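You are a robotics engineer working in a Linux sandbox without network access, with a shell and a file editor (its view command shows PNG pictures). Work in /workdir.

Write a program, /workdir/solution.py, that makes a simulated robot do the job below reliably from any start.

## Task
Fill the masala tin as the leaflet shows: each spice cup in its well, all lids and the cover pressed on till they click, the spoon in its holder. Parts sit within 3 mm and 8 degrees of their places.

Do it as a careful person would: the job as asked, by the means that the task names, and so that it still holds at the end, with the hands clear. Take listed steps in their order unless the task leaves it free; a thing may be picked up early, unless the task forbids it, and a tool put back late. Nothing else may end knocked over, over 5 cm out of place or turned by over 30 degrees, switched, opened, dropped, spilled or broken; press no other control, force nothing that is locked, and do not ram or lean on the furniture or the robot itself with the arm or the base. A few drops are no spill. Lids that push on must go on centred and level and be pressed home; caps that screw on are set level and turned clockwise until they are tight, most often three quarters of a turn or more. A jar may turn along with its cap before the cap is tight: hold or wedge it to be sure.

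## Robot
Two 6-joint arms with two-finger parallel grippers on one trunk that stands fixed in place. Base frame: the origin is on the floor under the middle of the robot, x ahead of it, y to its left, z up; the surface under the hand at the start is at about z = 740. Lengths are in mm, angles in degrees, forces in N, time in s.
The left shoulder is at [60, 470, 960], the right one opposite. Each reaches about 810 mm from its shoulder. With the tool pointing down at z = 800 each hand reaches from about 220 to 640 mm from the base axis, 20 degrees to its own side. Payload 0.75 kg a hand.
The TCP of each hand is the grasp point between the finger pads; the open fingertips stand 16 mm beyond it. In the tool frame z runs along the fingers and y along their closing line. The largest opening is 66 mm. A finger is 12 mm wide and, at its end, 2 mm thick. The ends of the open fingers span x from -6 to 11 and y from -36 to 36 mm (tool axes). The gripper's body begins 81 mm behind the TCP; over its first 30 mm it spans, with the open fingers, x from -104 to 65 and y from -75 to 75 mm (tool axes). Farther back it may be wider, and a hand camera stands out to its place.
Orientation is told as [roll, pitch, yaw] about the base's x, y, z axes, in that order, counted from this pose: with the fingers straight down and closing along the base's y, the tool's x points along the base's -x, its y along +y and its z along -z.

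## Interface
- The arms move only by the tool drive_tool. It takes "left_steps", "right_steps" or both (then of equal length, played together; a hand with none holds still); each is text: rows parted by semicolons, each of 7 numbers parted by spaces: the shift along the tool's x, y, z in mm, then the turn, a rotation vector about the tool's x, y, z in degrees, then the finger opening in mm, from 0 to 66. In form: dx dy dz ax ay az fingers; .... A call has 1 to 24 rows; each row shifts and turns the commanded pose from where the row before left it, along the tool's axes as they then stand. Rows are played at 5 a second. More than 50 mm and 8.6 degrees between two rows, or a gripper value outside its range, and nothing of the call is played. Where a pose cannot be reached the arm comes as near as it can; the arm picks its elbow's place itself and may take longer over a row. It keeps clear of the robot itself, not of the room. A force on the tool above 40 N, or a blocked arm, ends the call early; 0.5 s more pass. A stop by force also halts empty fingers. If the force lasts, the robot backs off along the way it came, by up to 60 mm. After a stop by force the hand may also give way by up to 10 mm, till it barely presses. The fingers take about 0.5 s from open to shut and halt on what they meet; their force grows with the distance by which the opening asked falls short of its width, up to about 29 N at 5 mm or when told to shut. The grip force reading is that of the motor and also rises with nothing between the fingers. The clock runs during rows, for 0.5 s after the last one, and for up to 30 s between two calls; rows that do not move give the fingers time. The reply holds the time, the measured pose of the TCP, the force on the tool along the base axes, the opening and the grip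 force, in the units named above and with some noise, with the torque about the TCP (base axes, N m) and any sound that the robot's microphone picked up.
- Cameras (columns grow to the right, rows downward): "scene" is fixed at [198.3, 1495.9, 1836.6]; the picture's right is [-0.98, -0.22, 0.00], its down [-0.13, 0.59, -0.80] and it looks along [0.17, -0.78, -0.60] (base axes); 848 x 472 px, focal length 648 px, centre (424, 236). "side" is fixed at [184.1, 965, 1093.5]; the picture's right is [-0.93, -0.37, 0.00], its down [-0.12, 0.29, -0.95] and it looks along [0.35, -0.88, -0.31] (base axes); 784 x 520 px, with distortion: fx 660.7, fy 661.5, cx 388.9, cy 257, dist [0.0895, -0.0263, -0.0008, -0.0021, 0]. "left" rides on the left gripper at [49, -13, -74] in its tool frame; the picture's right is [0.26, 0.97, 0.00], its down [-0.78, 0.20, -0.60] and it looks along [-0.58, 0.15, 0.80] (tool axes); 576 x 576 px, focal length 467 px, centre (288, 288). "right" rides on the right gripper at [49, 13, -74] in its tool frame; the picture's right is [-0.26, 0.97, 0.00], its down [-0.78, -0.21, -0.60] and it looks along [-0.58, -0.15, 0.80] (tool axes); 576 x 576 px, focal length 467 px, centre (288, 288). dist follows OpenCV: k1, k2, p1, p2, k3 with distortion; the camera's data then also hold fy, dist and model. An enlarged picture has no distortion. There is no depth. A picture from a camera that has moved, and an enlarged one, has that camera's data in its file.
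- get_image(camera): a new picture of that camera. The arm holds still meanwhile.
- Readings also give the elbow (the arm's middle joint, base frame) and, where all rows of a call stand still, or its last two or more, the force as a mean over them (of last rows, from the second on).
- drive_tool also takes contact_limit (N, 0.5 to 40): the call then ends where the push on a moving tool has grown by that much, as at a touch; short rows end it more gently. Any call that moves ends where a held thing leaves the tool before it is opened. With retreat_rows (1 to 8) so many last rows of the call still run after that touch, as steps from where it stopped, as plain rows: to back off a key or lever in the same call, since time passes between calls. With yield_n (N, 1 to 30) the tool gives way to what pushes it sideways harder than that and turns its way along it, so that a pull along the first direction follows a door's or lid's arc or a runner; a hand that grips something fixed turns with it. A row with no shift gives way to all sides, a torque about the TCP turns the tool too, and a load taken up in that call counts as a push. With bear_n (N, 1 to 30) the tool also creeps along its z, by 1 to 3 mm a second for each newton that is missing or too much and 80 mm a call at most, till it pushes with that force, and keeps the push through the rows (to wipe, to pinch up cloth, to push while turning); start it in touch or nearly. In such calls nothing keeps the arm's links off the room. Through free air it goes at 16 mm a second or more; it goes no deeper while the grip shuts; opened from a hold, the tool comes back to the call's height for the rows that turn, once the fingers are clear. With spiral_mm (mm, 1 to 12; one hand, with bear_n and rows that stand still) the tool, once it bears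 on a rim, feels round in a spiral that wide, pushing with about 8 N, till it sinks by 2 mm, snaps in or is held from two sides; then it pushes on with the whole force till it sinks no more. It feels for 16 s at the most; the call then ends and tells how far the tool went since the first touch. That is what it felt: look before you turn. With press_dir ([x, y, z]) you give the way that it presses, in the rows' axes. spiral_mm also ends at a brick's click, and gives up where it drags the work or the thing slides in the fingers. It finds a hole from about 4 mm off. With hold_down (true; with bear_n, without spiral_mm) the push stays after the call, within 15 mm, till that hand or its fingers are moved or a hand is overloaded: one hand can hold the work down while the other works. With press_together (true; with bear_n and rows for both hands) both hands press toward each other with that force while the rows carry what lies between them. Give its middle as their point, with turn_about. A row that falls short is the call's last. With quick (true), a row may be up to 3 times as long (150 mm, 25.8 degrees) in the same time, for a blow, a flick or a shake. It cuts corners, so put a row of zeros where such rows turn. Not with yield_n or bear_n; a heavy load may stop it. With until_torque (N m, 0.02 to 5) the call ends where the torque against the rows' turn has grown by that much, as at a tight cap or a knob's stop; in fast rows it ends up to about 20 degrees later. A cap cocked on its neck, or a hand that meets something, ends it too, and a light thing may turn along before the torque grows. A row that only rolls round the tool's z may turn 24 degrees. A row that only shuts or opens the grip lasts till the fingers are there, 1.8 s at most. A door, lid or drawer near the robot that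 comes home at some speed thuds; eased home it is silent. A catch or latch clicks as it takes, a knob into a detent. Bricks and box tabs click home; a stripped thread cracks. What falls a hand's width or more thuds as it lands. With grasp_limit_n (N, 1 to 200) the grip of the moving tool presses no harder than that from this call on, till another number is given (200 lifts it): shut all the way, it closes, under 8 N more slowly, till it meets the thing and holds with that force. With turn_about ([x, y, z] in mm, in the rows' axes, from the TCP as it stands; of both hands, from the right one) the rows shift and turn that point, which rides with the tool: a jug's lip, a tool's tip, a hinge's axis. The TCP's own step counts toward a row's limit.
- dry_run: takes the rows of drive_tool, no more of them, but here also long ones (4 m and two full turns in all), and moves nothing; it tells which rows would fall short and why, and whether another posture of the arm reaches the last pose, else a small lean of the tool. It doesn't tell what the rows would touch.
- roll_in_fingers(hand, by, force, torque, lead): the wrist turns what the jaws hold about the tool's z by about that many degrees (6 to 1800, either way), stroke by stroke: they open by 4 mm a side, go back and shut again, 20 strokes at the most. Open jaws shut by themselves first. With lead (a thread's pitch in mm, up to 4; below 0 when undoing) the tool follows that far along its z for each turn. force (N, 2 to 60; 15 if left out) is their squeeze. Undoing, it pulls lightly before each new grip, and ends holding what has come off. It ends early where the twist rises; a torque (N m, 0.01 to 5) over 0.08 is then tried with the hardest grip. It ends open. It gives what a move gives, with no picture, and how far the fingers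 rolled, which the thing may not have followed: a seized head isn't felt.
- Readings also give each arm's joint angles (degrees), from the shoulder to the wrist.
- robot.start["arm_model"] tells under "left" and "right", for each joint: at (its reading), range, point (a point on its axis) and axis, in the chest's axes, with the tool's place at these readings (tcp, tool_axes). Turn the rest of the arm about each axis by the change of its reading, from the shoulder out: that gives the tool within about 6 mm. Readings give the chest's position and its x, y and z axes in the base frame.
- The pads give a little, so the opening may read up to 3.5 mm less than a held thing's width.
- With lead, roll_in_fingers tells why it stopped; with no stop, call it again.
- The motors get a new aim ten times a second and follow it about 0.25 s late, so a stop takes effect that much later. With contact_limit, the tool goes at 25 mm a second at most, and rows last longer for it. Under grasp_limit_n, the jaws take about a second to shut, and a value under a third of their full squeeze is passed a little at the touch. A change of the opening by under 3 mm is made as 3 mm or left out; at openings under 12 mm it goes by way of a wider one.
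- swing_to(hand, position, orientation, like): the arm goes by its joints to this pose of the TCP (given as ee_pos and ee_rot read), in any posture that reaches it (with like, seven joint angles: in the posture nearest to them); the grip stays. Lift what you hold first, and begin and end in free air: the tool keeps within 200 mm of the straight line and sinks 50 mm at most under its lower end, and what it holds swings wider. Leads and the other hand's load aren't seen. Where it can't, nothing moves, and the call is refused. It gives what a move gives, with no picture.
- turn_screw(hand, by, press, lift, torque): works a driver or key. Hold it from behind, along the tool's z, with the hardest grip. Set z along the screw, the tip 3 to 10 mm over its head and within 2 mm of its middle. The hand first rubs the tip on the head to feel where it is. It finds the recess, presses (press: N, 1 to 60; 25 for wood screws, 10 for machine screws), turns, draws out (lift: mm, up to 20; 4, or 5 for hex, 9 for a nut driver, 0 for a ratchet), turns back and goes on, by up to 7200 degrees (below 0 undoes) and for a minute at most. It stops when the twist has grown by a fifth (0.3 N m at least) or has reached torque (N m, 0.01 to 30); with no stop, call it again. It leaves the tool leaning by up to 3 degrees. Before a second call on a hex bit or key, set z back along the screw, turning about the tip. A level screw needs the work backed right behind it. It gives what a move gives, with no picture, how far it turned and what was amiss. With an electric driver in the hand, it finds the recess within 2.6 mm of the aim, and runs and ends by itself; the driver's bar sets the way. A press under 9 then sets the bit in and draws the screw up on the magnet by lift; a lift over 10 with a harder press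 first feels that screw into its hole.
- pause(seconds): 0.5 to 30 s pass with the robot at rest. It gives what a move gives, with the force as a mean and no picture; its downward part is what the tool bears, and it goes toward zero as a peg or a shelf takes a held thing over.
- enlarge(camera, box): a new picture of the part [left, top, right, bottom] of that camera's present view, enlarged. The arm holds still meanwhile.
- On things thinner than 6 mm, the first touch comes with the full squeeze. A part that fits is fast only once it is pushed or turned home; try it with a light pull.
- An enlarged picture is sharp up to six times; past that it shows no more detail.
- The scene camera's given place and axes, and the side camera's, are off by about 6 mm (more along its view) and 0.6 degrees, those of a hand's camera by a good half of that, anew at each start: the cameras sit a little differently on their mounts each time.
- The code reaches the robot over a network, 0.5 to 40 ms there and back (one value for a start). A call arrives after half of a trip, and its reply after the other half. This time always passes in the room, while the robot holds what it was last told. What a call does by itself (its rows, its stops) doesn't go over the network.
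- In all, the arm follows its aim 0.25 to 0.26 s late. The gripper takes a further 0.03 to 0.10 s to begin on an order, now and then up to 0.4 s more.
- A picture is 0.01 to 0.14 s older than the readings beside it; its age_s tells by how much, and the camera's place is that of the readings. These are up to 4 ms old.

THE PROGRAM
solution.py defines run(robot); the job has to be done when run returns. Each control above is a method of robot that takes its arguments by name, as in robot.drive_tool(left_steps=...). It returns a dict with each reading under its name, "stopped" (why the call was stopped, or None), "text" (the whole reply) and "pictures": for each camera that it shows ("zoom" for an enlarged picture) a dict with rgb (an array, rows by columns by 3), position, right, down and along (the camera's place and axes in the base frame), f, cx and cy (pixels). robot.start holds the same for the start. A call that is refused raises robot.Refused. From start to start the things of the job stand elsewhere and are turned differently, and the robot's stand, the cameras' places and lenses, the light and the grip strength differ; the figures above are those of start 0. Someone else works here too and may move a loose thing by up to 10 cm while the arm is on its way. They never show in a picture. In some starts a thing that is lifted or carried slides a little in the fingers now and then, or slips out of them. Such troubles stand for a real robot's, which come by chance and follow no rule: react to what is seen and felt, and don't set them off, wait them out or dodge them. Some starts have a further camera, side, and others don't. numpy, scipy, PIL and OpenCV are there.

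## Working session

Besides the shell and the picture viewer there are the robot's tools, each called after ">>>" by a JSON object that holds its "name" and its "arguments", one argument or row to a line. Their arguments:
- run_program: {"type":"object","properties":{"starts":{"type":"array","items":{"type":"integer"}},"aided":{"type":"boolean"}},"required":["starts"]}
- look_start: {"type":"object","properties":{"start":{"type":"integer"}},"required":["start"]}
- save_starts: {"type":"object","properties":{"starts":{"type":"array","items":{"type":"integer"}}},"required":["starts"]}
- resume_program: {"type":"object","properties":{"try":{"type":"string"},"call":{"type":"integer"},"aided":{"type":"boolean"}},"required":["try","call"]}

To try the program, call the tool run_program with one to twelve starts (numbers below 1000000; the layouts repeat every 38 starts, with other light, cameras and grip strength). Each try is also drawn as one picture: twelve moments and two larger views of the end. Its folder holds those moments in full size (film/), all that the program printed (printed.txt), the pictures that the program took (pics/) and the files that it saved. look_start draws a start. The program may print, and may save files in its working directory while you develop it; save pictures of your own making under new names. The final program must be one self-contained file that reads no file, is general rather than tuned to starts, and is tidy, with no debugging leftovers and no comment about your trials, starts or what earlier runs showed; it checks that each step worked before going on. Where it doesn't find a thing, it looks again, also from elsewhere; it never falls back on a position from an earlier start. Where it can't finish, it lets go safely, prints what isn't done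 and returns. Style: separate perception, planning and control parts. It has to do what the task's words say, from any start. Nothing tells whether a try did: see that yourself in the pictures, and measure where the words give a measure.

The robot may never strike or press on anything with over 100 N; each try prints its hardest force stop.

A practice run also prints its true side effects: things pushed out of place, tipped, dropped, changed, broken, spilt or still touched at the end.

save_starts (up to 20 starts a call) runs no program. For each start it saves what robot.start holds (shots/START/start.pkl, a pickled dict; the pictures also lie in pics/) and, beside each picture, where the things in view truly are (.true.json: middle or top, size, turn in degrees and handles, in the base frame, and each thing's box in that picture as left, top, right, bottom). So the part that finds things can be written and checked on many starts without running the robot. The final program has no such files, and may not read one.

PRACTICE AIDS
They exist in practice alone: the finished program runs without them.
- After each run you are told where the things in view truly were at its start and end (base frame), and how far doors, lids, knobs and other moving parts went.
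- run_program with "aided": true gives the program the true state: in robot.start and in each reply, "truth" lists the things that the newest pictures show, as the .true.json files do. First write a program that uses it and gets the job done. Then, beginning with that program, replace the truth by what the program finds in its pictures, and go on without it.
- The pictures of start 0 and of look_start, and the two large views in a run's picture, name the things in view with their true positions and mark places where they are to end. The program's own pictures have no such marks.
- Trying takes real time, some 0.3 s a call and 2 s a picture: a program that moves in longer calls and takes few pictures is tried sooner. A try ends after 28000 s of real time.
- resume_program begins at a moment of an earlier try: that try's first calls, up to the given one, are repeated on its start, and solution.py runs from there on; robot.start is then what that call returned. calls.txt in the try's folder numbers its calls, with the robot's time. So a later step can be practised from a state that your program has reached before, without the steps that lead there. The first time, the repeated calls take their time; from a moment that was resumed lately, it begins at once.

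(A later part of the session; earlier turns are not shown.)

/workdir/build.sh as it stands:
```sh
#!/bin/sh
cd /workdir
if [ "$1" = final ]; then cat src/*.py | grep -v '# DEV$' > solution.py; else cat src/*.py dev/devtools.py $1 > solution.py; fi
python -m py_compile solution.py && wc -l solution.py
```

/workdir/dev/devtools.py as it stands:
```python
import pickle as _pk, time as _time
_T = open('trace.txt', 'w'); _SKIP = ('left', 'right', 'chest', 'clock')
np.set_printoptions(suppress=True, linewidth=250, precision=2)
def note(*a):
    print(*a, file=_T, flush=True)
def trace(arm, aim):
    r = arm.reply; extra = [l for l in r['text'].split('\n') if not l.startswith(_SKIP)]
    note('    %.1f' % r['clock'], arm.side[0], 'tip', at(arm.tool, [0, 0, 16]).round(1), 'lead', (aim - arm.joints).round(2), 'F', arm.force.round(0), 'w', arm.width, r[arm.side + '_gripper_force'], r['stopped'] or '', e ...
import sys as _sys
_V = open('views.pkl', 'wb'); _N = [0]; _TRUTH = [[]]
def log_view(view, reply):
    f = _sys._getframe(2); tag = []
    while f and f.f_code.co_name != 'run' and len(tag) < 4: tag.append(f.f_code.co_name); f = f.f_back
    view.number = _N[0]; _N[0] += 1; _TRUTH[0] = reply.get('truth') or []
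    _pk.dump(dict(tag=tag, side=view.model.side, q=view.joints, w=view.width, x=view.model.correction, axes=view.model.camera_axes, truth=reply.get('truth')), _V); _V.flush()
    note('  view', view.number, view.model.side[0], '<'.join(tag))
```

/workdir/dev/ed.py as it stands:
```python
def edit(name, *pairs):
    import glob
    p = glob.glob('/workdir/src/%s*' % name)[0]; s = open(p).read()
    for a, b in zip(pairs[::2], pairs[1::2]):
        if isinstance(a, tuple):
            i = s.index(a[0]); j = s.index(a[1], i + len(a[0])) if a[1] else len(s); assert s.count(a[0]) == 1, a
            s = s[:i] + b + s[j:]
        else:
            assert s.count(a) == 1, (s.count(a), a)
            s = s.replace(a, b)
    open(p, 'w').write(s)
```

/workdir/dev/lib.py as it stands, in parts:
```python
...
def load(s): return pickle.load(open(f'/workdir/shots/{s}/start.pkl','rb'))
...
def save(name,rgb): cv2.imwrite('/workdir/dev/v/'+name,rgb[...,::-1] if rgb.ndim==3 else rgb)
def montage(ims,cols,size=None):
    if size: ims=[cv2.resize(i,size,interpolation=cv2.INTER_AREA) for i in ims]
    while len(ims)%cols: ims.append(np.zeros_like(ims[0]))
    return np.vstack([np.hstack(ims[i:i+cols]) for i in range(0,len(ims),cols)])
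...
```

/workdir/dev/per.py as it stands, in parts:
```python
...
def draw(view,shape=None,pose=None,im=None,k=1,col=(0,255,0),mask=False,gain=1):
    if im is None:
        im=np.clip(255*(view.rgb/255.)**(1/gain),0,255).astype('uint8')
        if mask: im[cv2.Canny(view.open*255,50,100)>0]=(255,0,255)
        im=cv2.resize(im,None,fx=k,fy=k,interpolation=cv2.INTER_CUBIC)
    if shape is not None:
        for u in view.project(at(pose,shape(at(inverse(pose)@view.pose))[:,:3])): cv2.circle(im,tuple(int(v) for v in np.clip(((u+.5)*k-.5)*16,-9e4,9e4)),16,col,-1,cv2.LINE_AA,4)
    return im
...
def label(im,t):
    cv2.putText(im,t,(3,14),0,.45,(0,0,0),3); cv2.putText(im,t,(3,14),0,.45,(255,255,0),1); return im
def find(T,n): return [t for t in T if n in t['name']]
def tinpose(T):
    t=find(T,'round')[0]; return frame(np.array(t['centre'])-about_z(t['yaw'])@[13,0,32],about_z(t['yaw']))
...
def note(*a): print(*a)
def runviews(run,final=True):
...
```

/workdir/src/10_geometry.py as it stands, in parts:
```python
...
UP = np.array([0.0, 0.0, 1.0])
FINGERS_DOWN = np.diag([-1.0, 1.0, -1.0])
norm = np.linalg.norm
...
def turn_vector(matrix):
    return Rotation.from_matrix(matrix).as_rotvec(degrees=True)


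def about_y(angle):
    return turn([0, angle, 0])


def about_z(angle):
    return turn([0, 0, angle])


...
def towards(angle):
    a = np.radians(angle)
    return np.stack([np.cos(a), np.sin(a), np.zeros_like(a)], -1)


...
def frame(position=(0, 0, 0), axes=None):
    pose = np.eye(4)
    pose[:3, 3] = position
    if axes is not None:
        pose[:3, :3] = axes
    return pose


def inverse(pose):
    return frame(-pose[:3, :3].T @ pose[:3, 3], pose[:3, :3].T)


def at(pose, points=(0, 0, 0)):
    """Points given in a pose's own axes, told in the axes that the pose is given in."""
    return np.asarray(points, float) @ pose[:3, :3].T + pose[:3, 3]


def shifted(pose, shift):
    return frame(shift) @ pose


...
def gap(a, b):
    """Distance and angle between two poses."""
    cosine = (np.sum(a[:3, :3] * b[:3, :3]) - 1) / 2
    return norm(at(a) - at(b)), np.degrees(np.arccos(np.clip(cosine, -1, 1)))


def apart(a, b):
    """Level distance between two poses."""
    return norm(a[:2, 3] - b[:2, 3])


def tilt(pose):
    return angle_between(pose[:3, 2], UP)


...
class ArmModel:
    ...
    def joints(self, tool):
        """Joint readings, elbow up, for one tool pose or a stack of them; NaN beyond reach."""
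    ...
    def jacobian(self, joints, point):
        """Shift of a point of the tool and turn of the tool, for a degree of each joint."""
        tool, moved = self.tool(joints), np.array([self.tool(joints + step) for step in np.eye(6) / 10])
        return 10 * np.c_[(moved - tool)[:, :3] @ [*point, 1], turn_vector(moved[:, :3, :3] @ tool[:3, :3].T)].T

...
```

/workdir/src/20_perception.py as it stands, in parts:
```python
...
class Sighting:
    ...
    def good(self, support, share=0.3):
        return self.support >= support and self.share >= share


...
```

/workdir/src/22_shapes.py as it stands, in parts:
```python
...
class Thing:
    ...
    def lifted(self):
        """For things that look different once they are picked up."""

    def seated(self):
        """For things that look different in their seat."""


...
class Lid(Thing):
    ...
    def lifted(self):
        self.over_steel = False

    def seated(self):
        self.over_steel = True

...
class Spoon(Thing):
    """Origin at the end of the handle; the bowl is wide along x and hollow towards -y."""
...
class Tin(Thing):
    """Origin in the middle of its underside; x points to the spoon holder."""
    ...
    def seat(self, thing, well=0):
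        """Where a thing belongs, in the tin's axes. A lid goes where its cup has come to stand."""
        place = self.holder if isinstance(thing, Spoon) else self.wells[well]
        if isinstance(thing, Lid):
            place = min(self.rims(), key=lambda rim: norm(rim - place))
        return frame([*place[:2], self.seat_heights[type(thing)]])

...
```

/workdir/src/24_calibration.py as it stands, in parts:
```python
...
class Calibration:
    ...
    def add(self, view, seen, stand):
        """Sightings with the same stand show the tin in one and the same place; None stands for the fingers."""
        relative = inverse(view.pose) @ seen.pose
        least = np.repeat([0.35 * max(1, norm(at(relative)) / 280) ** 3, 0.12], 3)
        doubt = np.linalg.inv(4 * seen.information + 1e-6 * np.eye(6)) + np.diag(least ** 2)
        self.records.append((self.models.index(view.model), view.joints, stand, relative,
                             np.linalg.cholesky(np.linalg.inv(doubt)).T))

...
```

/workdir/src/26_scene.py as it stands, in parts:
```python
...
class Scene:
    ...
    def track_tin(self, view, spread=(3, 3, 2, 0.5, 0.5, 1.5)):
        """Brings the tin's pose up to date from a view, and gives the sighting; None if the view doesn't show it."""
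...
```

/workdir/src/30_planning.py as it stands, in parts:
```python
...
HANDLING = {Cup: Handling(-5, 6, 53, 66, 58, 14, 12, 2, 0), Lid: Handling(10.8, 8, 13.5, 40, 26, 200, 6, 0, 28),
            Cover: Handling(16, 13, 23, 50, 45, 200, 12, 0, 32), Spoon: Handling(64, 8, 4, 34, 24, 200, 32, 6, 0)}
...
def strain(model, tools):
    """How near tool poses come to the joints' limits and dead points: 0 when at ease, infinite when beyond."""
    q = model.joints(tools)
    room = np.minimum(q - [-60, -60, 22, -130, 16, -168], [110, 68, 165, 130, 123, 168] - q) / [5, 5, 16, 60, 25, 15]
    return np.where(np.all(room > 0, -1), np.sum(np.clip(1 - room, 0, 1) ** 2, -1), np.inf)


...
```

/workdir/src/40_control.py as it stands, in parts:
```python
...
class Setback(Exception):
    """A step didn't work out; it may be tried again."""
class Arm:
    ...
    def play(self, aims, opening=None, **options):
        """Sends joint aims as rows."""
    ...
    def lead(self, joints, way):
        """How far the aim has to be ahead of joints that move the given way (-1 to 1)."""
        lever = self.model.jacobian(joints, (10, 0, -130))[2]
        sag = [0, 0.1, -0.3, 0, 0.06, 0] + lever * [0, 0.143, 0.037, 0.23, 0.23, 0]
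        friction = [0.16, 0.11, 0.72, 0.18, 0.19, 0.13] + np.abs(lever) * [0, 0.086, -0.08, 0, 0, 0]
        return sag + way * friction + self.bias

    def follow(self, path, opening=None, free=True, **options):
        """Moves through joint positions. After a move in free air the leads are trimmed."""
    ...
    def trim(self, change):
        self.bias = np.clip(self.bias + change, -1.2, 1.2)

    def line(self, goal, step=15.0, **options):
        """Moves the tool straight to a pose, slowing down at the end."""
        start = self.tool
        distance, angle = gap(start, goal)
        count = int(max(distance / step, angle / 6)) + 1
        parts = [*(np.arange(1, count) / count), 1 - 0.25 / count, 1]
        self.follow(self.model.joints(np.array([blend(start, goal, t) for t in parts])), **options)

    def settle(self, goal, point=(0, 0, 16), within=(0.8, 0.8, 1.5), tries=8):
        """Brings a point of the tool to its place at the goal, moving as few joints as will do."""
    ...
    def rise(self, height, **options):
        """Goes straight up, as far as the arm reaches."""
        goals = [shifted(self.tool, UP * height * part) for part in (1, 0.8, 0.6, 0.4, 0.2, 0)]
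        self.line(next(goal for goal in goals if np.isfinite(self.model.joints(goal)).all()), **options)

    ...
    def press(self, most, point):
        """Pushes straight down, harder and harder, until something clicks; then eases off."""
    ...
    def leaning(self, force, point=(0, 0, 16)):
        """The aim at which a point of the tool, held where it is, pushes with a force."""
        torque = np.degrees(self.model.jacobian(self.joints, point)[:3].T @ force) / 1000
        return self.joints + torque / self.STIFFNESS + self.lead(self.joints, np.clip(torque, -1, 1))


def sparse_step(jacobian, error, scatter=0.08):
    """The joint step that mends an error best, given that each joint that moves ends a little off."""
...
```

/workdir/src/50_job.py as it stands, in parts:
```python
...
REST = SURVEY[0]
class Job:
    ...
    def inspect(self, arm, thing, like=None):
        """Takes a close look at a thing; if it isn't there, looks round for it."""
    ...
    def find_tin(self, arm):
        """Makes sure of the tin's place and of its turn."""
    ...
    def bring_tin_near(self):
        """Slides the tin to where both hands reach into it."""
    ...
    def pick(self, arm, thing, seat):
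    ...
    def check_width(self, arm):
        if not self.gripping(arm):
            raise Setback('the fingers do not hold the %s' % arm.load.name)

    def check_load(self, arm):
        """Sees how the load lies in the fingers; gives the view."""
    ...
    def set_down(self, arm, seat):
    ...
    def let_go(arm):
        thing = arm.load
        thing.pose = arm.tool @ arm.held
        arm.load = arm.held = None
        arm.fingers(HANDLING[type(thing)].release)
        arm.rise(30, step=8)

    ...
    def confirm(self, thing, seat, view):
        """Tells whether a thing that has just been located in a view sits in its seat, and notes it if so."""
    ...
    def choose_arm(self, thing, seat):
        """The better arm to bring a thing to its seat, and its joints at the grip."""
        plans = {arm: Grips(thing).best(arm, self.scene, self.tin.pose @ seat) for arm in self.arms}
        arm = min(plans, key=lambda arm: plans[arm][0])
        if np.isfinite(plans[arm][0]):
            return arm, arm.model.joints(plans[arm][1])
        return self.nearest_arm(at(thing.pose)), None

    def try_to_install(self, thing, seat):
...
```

View /workdir/runs/016_start10/film.png

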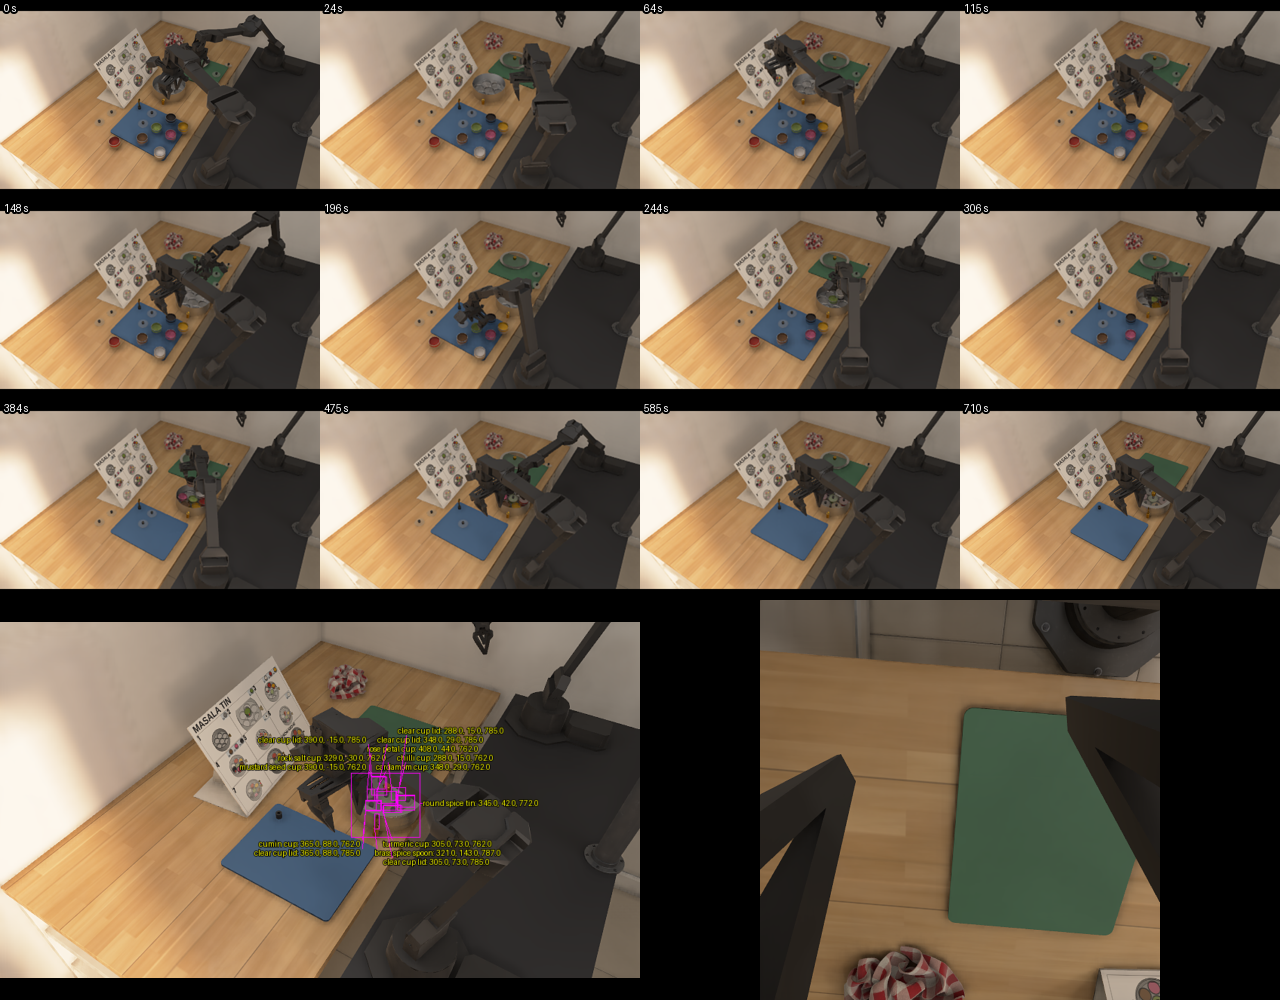

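```bash
cd /workdir/dev; awk '/view 152/{f=1} f' ../runs/016_start10/trace.txt | grep " tip " | cut -c1-140 | head -8; cat > t.py <<'E'
from per import *
V=runviews('016_start10'); S=Spoon(); S.lifted(); ims=[]
for i in (147,148,150,153,154,155):
    v=V[i]; sp=find(v.truth,'spoon'); tn=find(v.truth,'round')
    print(i,sp and (sp[0]['centre'],sp[0]['yaw'],sp[0].get('size')), tn and at(tinpose(v.truth),Tin.holder))
    ims.append(label(draw(v),str(i))[:430])
save('z.png',montage(ims,3))
E
python t.py
```

```text
    696.2 l tip [324.3 138.2 835.9] lead [ 0.09  0.22 -0.72  0.13  0.04  0.37] F [-0. -0.  2.] w 3.8 32.5  
    697.2 l tip [323.9 138.3 835.8] lead [ 0.04 -0.45 -1.08  0.41  0.22 -0.12] F [ 1. -1. -1.] w 3.8 33.4  
    698.1 l tip [322.3 137.2 835.8] lead [ 0.03 -0.49 -0.98 -0.02  0.09  0.24] F [-0. -1. -2.] w 3.8 33.1  
    699.0 l tip [323.8 138.2 836. ] lead [ 0.06 -0.44 -1.05 -0.17  0.2   0.12] F [ 1. -0. -1.] w 3.8 32.8  
    702.0 l tip [325.4 134.3 807. ] lead [-0.17  0.48 -0.4   0.22  0.31  0.03] F [ 2. -3.  5.] w 3.8 33.0  
    703.3 l tip [325.4 134.3 806.9] lead [-0.13  0.45 -0.37  0.13  0.27  0.11] F [-0. -0. -0.] w 23.8 0.1  
    704.9 l tip [325.5 134.8 835.6] lead [ 0.04 -1.39 -1.43  0.17  0.38 -0.06] F [ 0.  1. -5.] w 23.8 0.1  
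    706.9 l tip [314.3 199.1 865. ] lead [-0.13 -1.03 -0.24  0.59 -0.1  -0.33] F [ 6. -4. -2.] w 66.0 0.1  
147 ([581.0, 230.0, 787.0], -90.0, [21.0, 7.0, 77.0]) [321.83 142.36 776.  ]
148 ([579.0, 231.0, 834.0], -90.0, [21.0, 7.0, 77.0]) [321.83 142.36 776.  ]
150 ([317.0, 144.0, 821.0], 103.0, [21.0, 7.0, 77.0]) [321.83 142.36 776.  ]
153 ([320.0, 144.0, 820.0], 103.0, [21.0, 7.0, 77.0]) [321.83 142.36 776.  ]
154 ([321.0, 140.0, 792.0], 103.0, [21.0, 7.0, 77.0]) [321.83 142.36 776.  ]
155 ([321.0, 143.0, 787.0], 102.0, [21.0, 7.0, 77.0]) [321.83 142.36 776.  ]
```

View /workdir/dev/v/z.png

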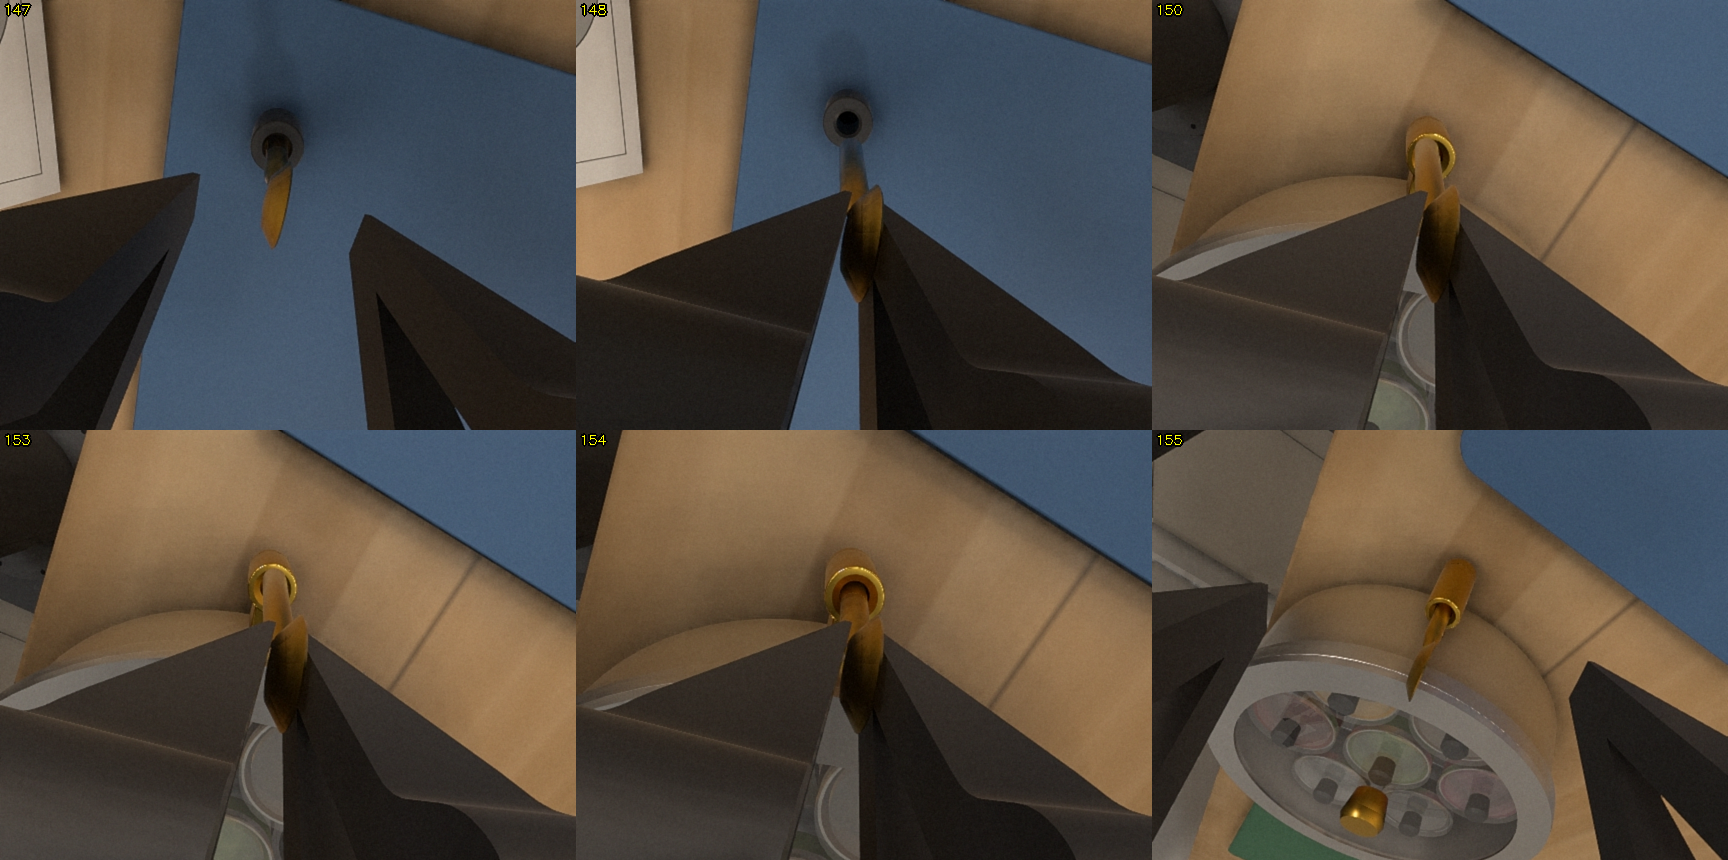

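```bash
cd /workdir && cat > dev/exp3.py <<'E'

def run(robot):
    job = Job(robot); rnd = np.random.default_rng(1)
    def go(arm, t):
        n = int(np.abs(t - arm.joints).max() / 4) + 2
        arm.follow(np.linspace(arm.joints, t, n)[1:])
    for arm in job.arms[::-1]: go(arm, REST)
    arm = job.arms[0]; n = 0; P = (0, 0, 50)
    while n < 12:
        tool = frame(at(arm.nominal.shoulder) + rnd.uniform(380, 660) * towards(rnd.uniform(-15, 50) * arm.nominal.sign) + UP * -60, about_z(rnd.uniform(0, 360)) @ about_y(rnd.uniform(-20, 20)) @ FINGERS_DOWN)
        if tool[0, 3] > 520 + 200 * (abs(tool[1, 3]) > 450) or not strain(arm.nominal, tool) < 0.5: continue
        n += 1
        go(arm, arm.nominal.joints(shifted(tool, UP * 20))); arm.line(tool)
        out = [at(arm.tool, P) - at(tool, P)]
        q = arm.model.joints(tool); back = arm.model.joints(shifted(tool, UP * 8)) - q
        back = np.sign(back) * np.maximum(np.abs(back), 0.4)
        for j in range(4):
            arm.follow(q + back * np.array([.6, 1, 1, .66, .33, 0] if n % 2 else [1, 1, .6, .3, .1, 0, 0])[:, None], free=False)
            arm.trim(0.9 * (q - arm.joints)); out.append(at(arm.tool, P) - at(tool, P))
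        for d in (8, 25):
            low = shifted(tool, -UP * d); dq = arm.model.joints(low) - q; q = q + dq
            arm.play(arm.aim + dq * np.linspace(0, 1, 5)[1:, None]); out.append(at(arm.tool, P) - at(low, P))
        note(*[o.round(1) for o in out])
E
./build.sh dev/exp3.py
```

```text
1637 solution.py
```

>>> {"name": "run_program", "arguments": {
  "starts": [10],
  "aided": true
}}

```text
start 10: the program ran to its end; ended at 224 s after 108 calls; force stops 0; side effects: none; picture: runs/017_start10/film.png
truly, at the start (base frame, mm): round spice tin middle [514.0, 26.0, 772.0], turned 104.0 degrees; cardamom cup middle [413.0, 315.0, 766.0], turned -90.0 degrees; turmeric cup middle [299.0, 239.0, 766.0], turned 114.0 degrees; chilli cup middle [544.0, 492.0, 758.0], turned -125.0 degrees; rock salt cup middle [321.0, 430.0, 766.0], turned 17.0 degrees; mustard seed cup middle [383.0, 220.0, 766.0], turned 1.0 degrees; rose petal cup middle [329.0, 315.0, 766.0], turned -90.0 degrees; cumin cup middle [437.0, 407.0, 766.0], turned 24.0 degrees; brass spice spoon middle [581.0, 230.0, 787.0], turned -90.0 degrees; clear cup lid middle [497.0, 315.0, 759.0], turned 90.0 degrees; clear cup lid middle [497.0, 230.0, 759.0], turned 90.0 degrees; clear cup lid middle [694.0, 338.0, 751.0], turned 98.0 degrees; clear cup lid middle [706.0, 425.0, 751.0], turned 99.0 degrees; clear cup lid middle [329.0, -275.0, 759.0], turned 90.0 degrees; clear cup lid middle [299.0, -413.0, 757.0], turned 94.0 degrees; spice tin cover middle [519.0, -342.0, 765.0], turned 49.0 degrees
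truly, at the end (base frame, mm): round spice tin middle [514.0, 26.0, 772.0], turned 104.0 degrees; cardamom cup middle [413.0, 315.0, 766.0], turned -90.0 degrees; turmeric cup middle [299.0, 239.0, 766.0], turned 114.0 degrees; chilli cup middle [544.0, 492.0, 758.0], turned -125.0 degrees; rock salt cup middle [321.0, 430.0, 766.0], turned 17.0 degrees; mustard seed cup middle [383.0, 220.0, 766.0], turned 1.0 degrees; rose petal cup middle [329.0, 315.0, 766.0], turned -90.0 degrees; cumin cup middle [437.0, 407.0, 766.0], turned 24.0 degrees; brass spice spoon middle [581.0, 230.0, 787.0], turned -90.0 degrees; clear cup lid middle [497.0, 315.0, 759.0], turned 90.0 degrees; clear cup lid middle [497.0, 230.0, 759.0], turned 90.0 degrees; clear cup lid middle [694.0, 338.0, 751.0], turned 98.0 degrees; clear cup lid middle [706.0, 425.0, 751.0], turned 99.0 degrees; clear cup lid middle [285.0, -176.0, 758.0], turned -98.0 degrees; clear cup lid middle [329.0, -275.0, 759.0], turned 90.0 degrees; clear cup lid middle [299.0, -413.0, 757.0], turned 94.0 degrees
```

```bash
cd /workdir && grep -v " tip " runs/017_start10/trace.txt
```

```text
[ 1.3 -0.6  1.3] [-0.8 -0.2 -2.9] [ 1.1 -1.   2.1] [1.5 0.9 1.4] [-0.6 -0.7 -1.2] [-0.7 -0.8 -1.6] [-1.  -0.6 -0.9]
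[-0.1 -0.1  0.3] [-1.1 -0.9 -0.5] [-0.8  1.2  0.5] [1.1 0.3 0.9] [ 0.5 -0.5 -1. ] [ 1.7 -0.5  3.1] [ 2.2 -0.8  3.9]
[ 1.  -1.1  0.7] [ 0.6 -1.3  1.1] [ 0.2 -0.6 -0.5] [-0.5  0.1  0.7] [ 0.6 -0.9 -0.7] [ 0.9  0.3 -0.5] [1.2 0.7 0.2]
[0.7 0.8 0.6] [0.3 0.9 1.1] [ 1.7  0.3 -0.8] [-1.9  0.3  0.1] [-0.  -1.1 -0.1] [ 1.8 -2.7  5. ] [ 2.5 -2.9  5.6]
[-0.4  0.3 -0.7] [-0.4 -0.8  0.5] [-0.6  0.9 -0. ] [ 0.9 -0.6  0.2] [-0.6 -1.2 -0.7] [-0.2 -0.3 -0.5] [-0.3 -0.2 -0.7]
[1.8 1.  0.5] [1.3 1.3 0.8] [ 0.1  0.3 -1.3] [-0.4  0.5 -0.2] [ 1.7 -0.1  1.4] [ 1.5 -0.6  5.1] [ 2.9 -1.8  4.8]
[-0.7 -1.   0.7] [-1.  -1.6 -0. ] [-0.1 -0.8  0.1] [-0.5  0.5 -0.6] [0.2 0.6 0.2] [ 1.3 -0.6  0.2] [ 1.6 -0.1 -0.2]
[-0.2  0.8 -0.8] [ 0.2 -0.4 -1. ] [0.2 0.2 2. ] [-0.1  0.3  0. ] [-0.3 -0.  -2.7] [ 0.4 -0.7 -0.7] [ 2.  -1.6  5.5]
[0.7 0.2 0.9] [ 0.1 -0.2  0.5] [-0.4  0.3  1. ] [ 0.2  0.9 -0.2] [ 0.1  0.8 -0.6] [ 1.1 -0.3 -1. ] [ 0.5  0.2 -0.6]
[-0.2 -1.7  0.7] [-0.1 -2.   0.2] [ 0.5 -1.   0.9] [-0.4  0.6 -0.7] [-1.2  0.9 -0.6] [ 0.4 -0.3  4.8] [ 1.5 -0.6  4.7]
[2.9 0.1 0. ] [ 1.  -0.6  0.4] [ 1.6  0.5 -0.2] [-1.5 -0.6  0.2] [-0.2  0.1  1. ] [0.8 0.1 0.2] [1.2 0.6 0.4]
[0.2 0.9 3.9] [-0.5  0.4 -0.3] [ 0.9 -0.1 -1.1] [-0.1 -0.5 -0.7] [-0.5 -0.3 -0.2] [2.  0.2 5.3] [2.2 0.6 6.2]
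```

```bash
cd /workdir/dev && python - <<'E'
from ed import edit
edit('40',
('        if free:\n            self.trim','    def line('),'''        if free:
            self.bias = np.clip(self.bias + 0.5 * (path[-1] - self.joints), -0.8, 0.8)

''',
('    def settle(','    def rise('),'''    def settle(self, goal, point=(0, 0, 16), within=(1, 1, 2), tries=4):
        """Brings a point of the tool to its place at the goal, moving as few joints as will do."""
        scale, extra = np.r_[within, 1.2, 1.2, 2.5], np.zeros(6)
        for _ in range(tries):
            tool, before = self.tool, self.joints
            error = np.r_[at(goal, point) - at(tool, point), turn_vector(goal[:3, :3] @ tool[:3, :3].T)] / scale
            if max(norm(error[:2]), abs(error[2]), norm(error[3:])) < 1:
                return
            step = sparse_step(self.model.jacobian(before, point) / scale[:, None], error)
            aim = before + step + self.lead(before, np.sign(step)) + extra
            self.play([(self.aim + 2 * aim) / 3, aim])
            extra += 0.4 * (before + step - self.joints)

''',
'''        self.play([self.aim], opening, **options)''','''        """Opens or shuts the fingers, with the joints slack."""
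        self.play([self.leaning(np.zeros(3))] * 2, opening, **options)
        self.play([self.aim])''')
edit('22',"Cover: 66.0, Spoon: 4.0","Cover: 66.5, Spoon: 8.5",
"self.hidden = 34.0","self.hidden = 30.0")
edit('30',"200, 32, 6, 0)}","200, 28, 4, 0)}", "200, 12, 0, 32)","200, 13, 1, 32)")
edit('50',
"        self.clicked = set()\n","        self.pressed = set()\n",
('    def pick(self','        grips = Grips'),'''    def grip(self, arm, thing, seat):
''',
'''        self.check_width(arm)
        arm.rise(25, step=6, free=False)
        self.tin.contents.pop(thing, None)
        thing.lifted()
''','''        self.check_width(arm)

    def lift(self, arm):
        arm.load.lifted()
        arm.rise(25, step=6, free=False)
''',
"def hover(self, arm, seat, height, within):","def hover(self, arm, seat, height):",
"arm.settle(goal, foot, (within, within, 2))","arm.settle(goal, foot, (0.8, 0.8, 2.5))",
('        self.hover(arm, seat, handling.entry + 5, 0.6)','    @staticmethod\n    def let_go'),'''        for left in reversed(range(4)):
            self.hover(arm, seat, handling.entry + 5)
            goal = self.tin.pose @ shifted(seat, UP * handling.drop) @ inverse(arm.held)
            arm.clicked = False
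            arm.line(goal, step=3, free=False)
            note('  lowered', at(arm.tool @ arm.held) - at(goal @ arm.held), arm.force)  # DEV
            self.check_load(arm)
            inside = inverse(self.tin.pose @ seat) @ thing.pose
            note('  sunk', at(inside), round(tilt(inside), 1))  # DEV
            if not left or arm.clicked or (inside[2, 3] < handling.drop + 4.5 and tilt(inside) < 5):
                return
            arm.rise(handling.entry + 5, step=6, free=False)

    def press_home(self, arm):
        """Presses the load until it clicks. One that stays silent twice had clicked before."""
        thing = arm.load
        arm.press(HANDLING[type(thing)].press, at(arm.held))
        home = arm.clicked or thing in self.pressed
        self.pressed.add(thing)
        return home

''',
('    def confirm(self','    def choose_arm'),'''    def sits(self, thing, seat, view):
        """Tells whether a thing that has just been located in a view sits in its seat."""
        if apart(thing.pose, self.tin.pose @ seat) > 15:
            return False
        pose = thing.pose
        if not self.scene.track_tin(view):
            raise Setback('the tin is not where it was')
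        thing.pose, inside = pose, inverse(self.tin.pose) @ pose
        distance, angle = gap(inside, seat)
        note('confirm', thing.name, at(inside) - at(seat), round(tilt(inside), 1), round(angle, 1))  # DEV
        return distance < 3 and (angle if isinstance(thing, Spoon) else tilt(inside)) < 6

''',
('    def try_to_install','    def recover'),'''    def try_to_install(self, thing, seat):
        arm, contents = self.at_work, self.tin.contents
        if arm.load:
            self.find_tin(arm)
            self.set_down(arm, seat)
        elif thing not in contents:
            self.bring_tin_near()
            arm, joints = self.choose_arm(thing, seat)
            sits = self.sits(thing, seat, self.inspect(arm, thing, joints))
            self.grip(arm, thing, self.tin.pose @ seat)
            arm.clicked = False
            if not sits:
                self.lift(arm)
                self.set_down(arm, seat)
        if arm.load:
            home = not HANDLING[type(thing)].press or self.press_home(arm)
            self.let_go(arm)
            thing.seated()
            if not home:
                raise Setback('the %s did not click' % thing.name)
            contents[thing], thing.pose = seat, self.tin.pose @ seat
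        if not self.sits(thing, seat, self.inspect(arm, thing)):
            del contents[thing]
            raise Setback('the %s is not home' % thing.name)
        contents[thing] = frame([*at(inverse(self.tin.pose) @ thing.pose)[:2], seat[2, 3]])

''',
"        arm.load.lifted()\n","        arm.load.lifted()\n        self.pressed.discard(arm.load)\n")
edit('22',"        covered = any(isinstance(thing, Cover) for thing in self.contents)\n","        covered = any(isinstance(thing, Cover) for thing in self.contents)\n")
edit('26',"if not seen.good(0.48, 0.12):","if not seen.good(0.42, 0.12):")
E
cd .. && ./build.sh
```

```text
1631 solution.py
```

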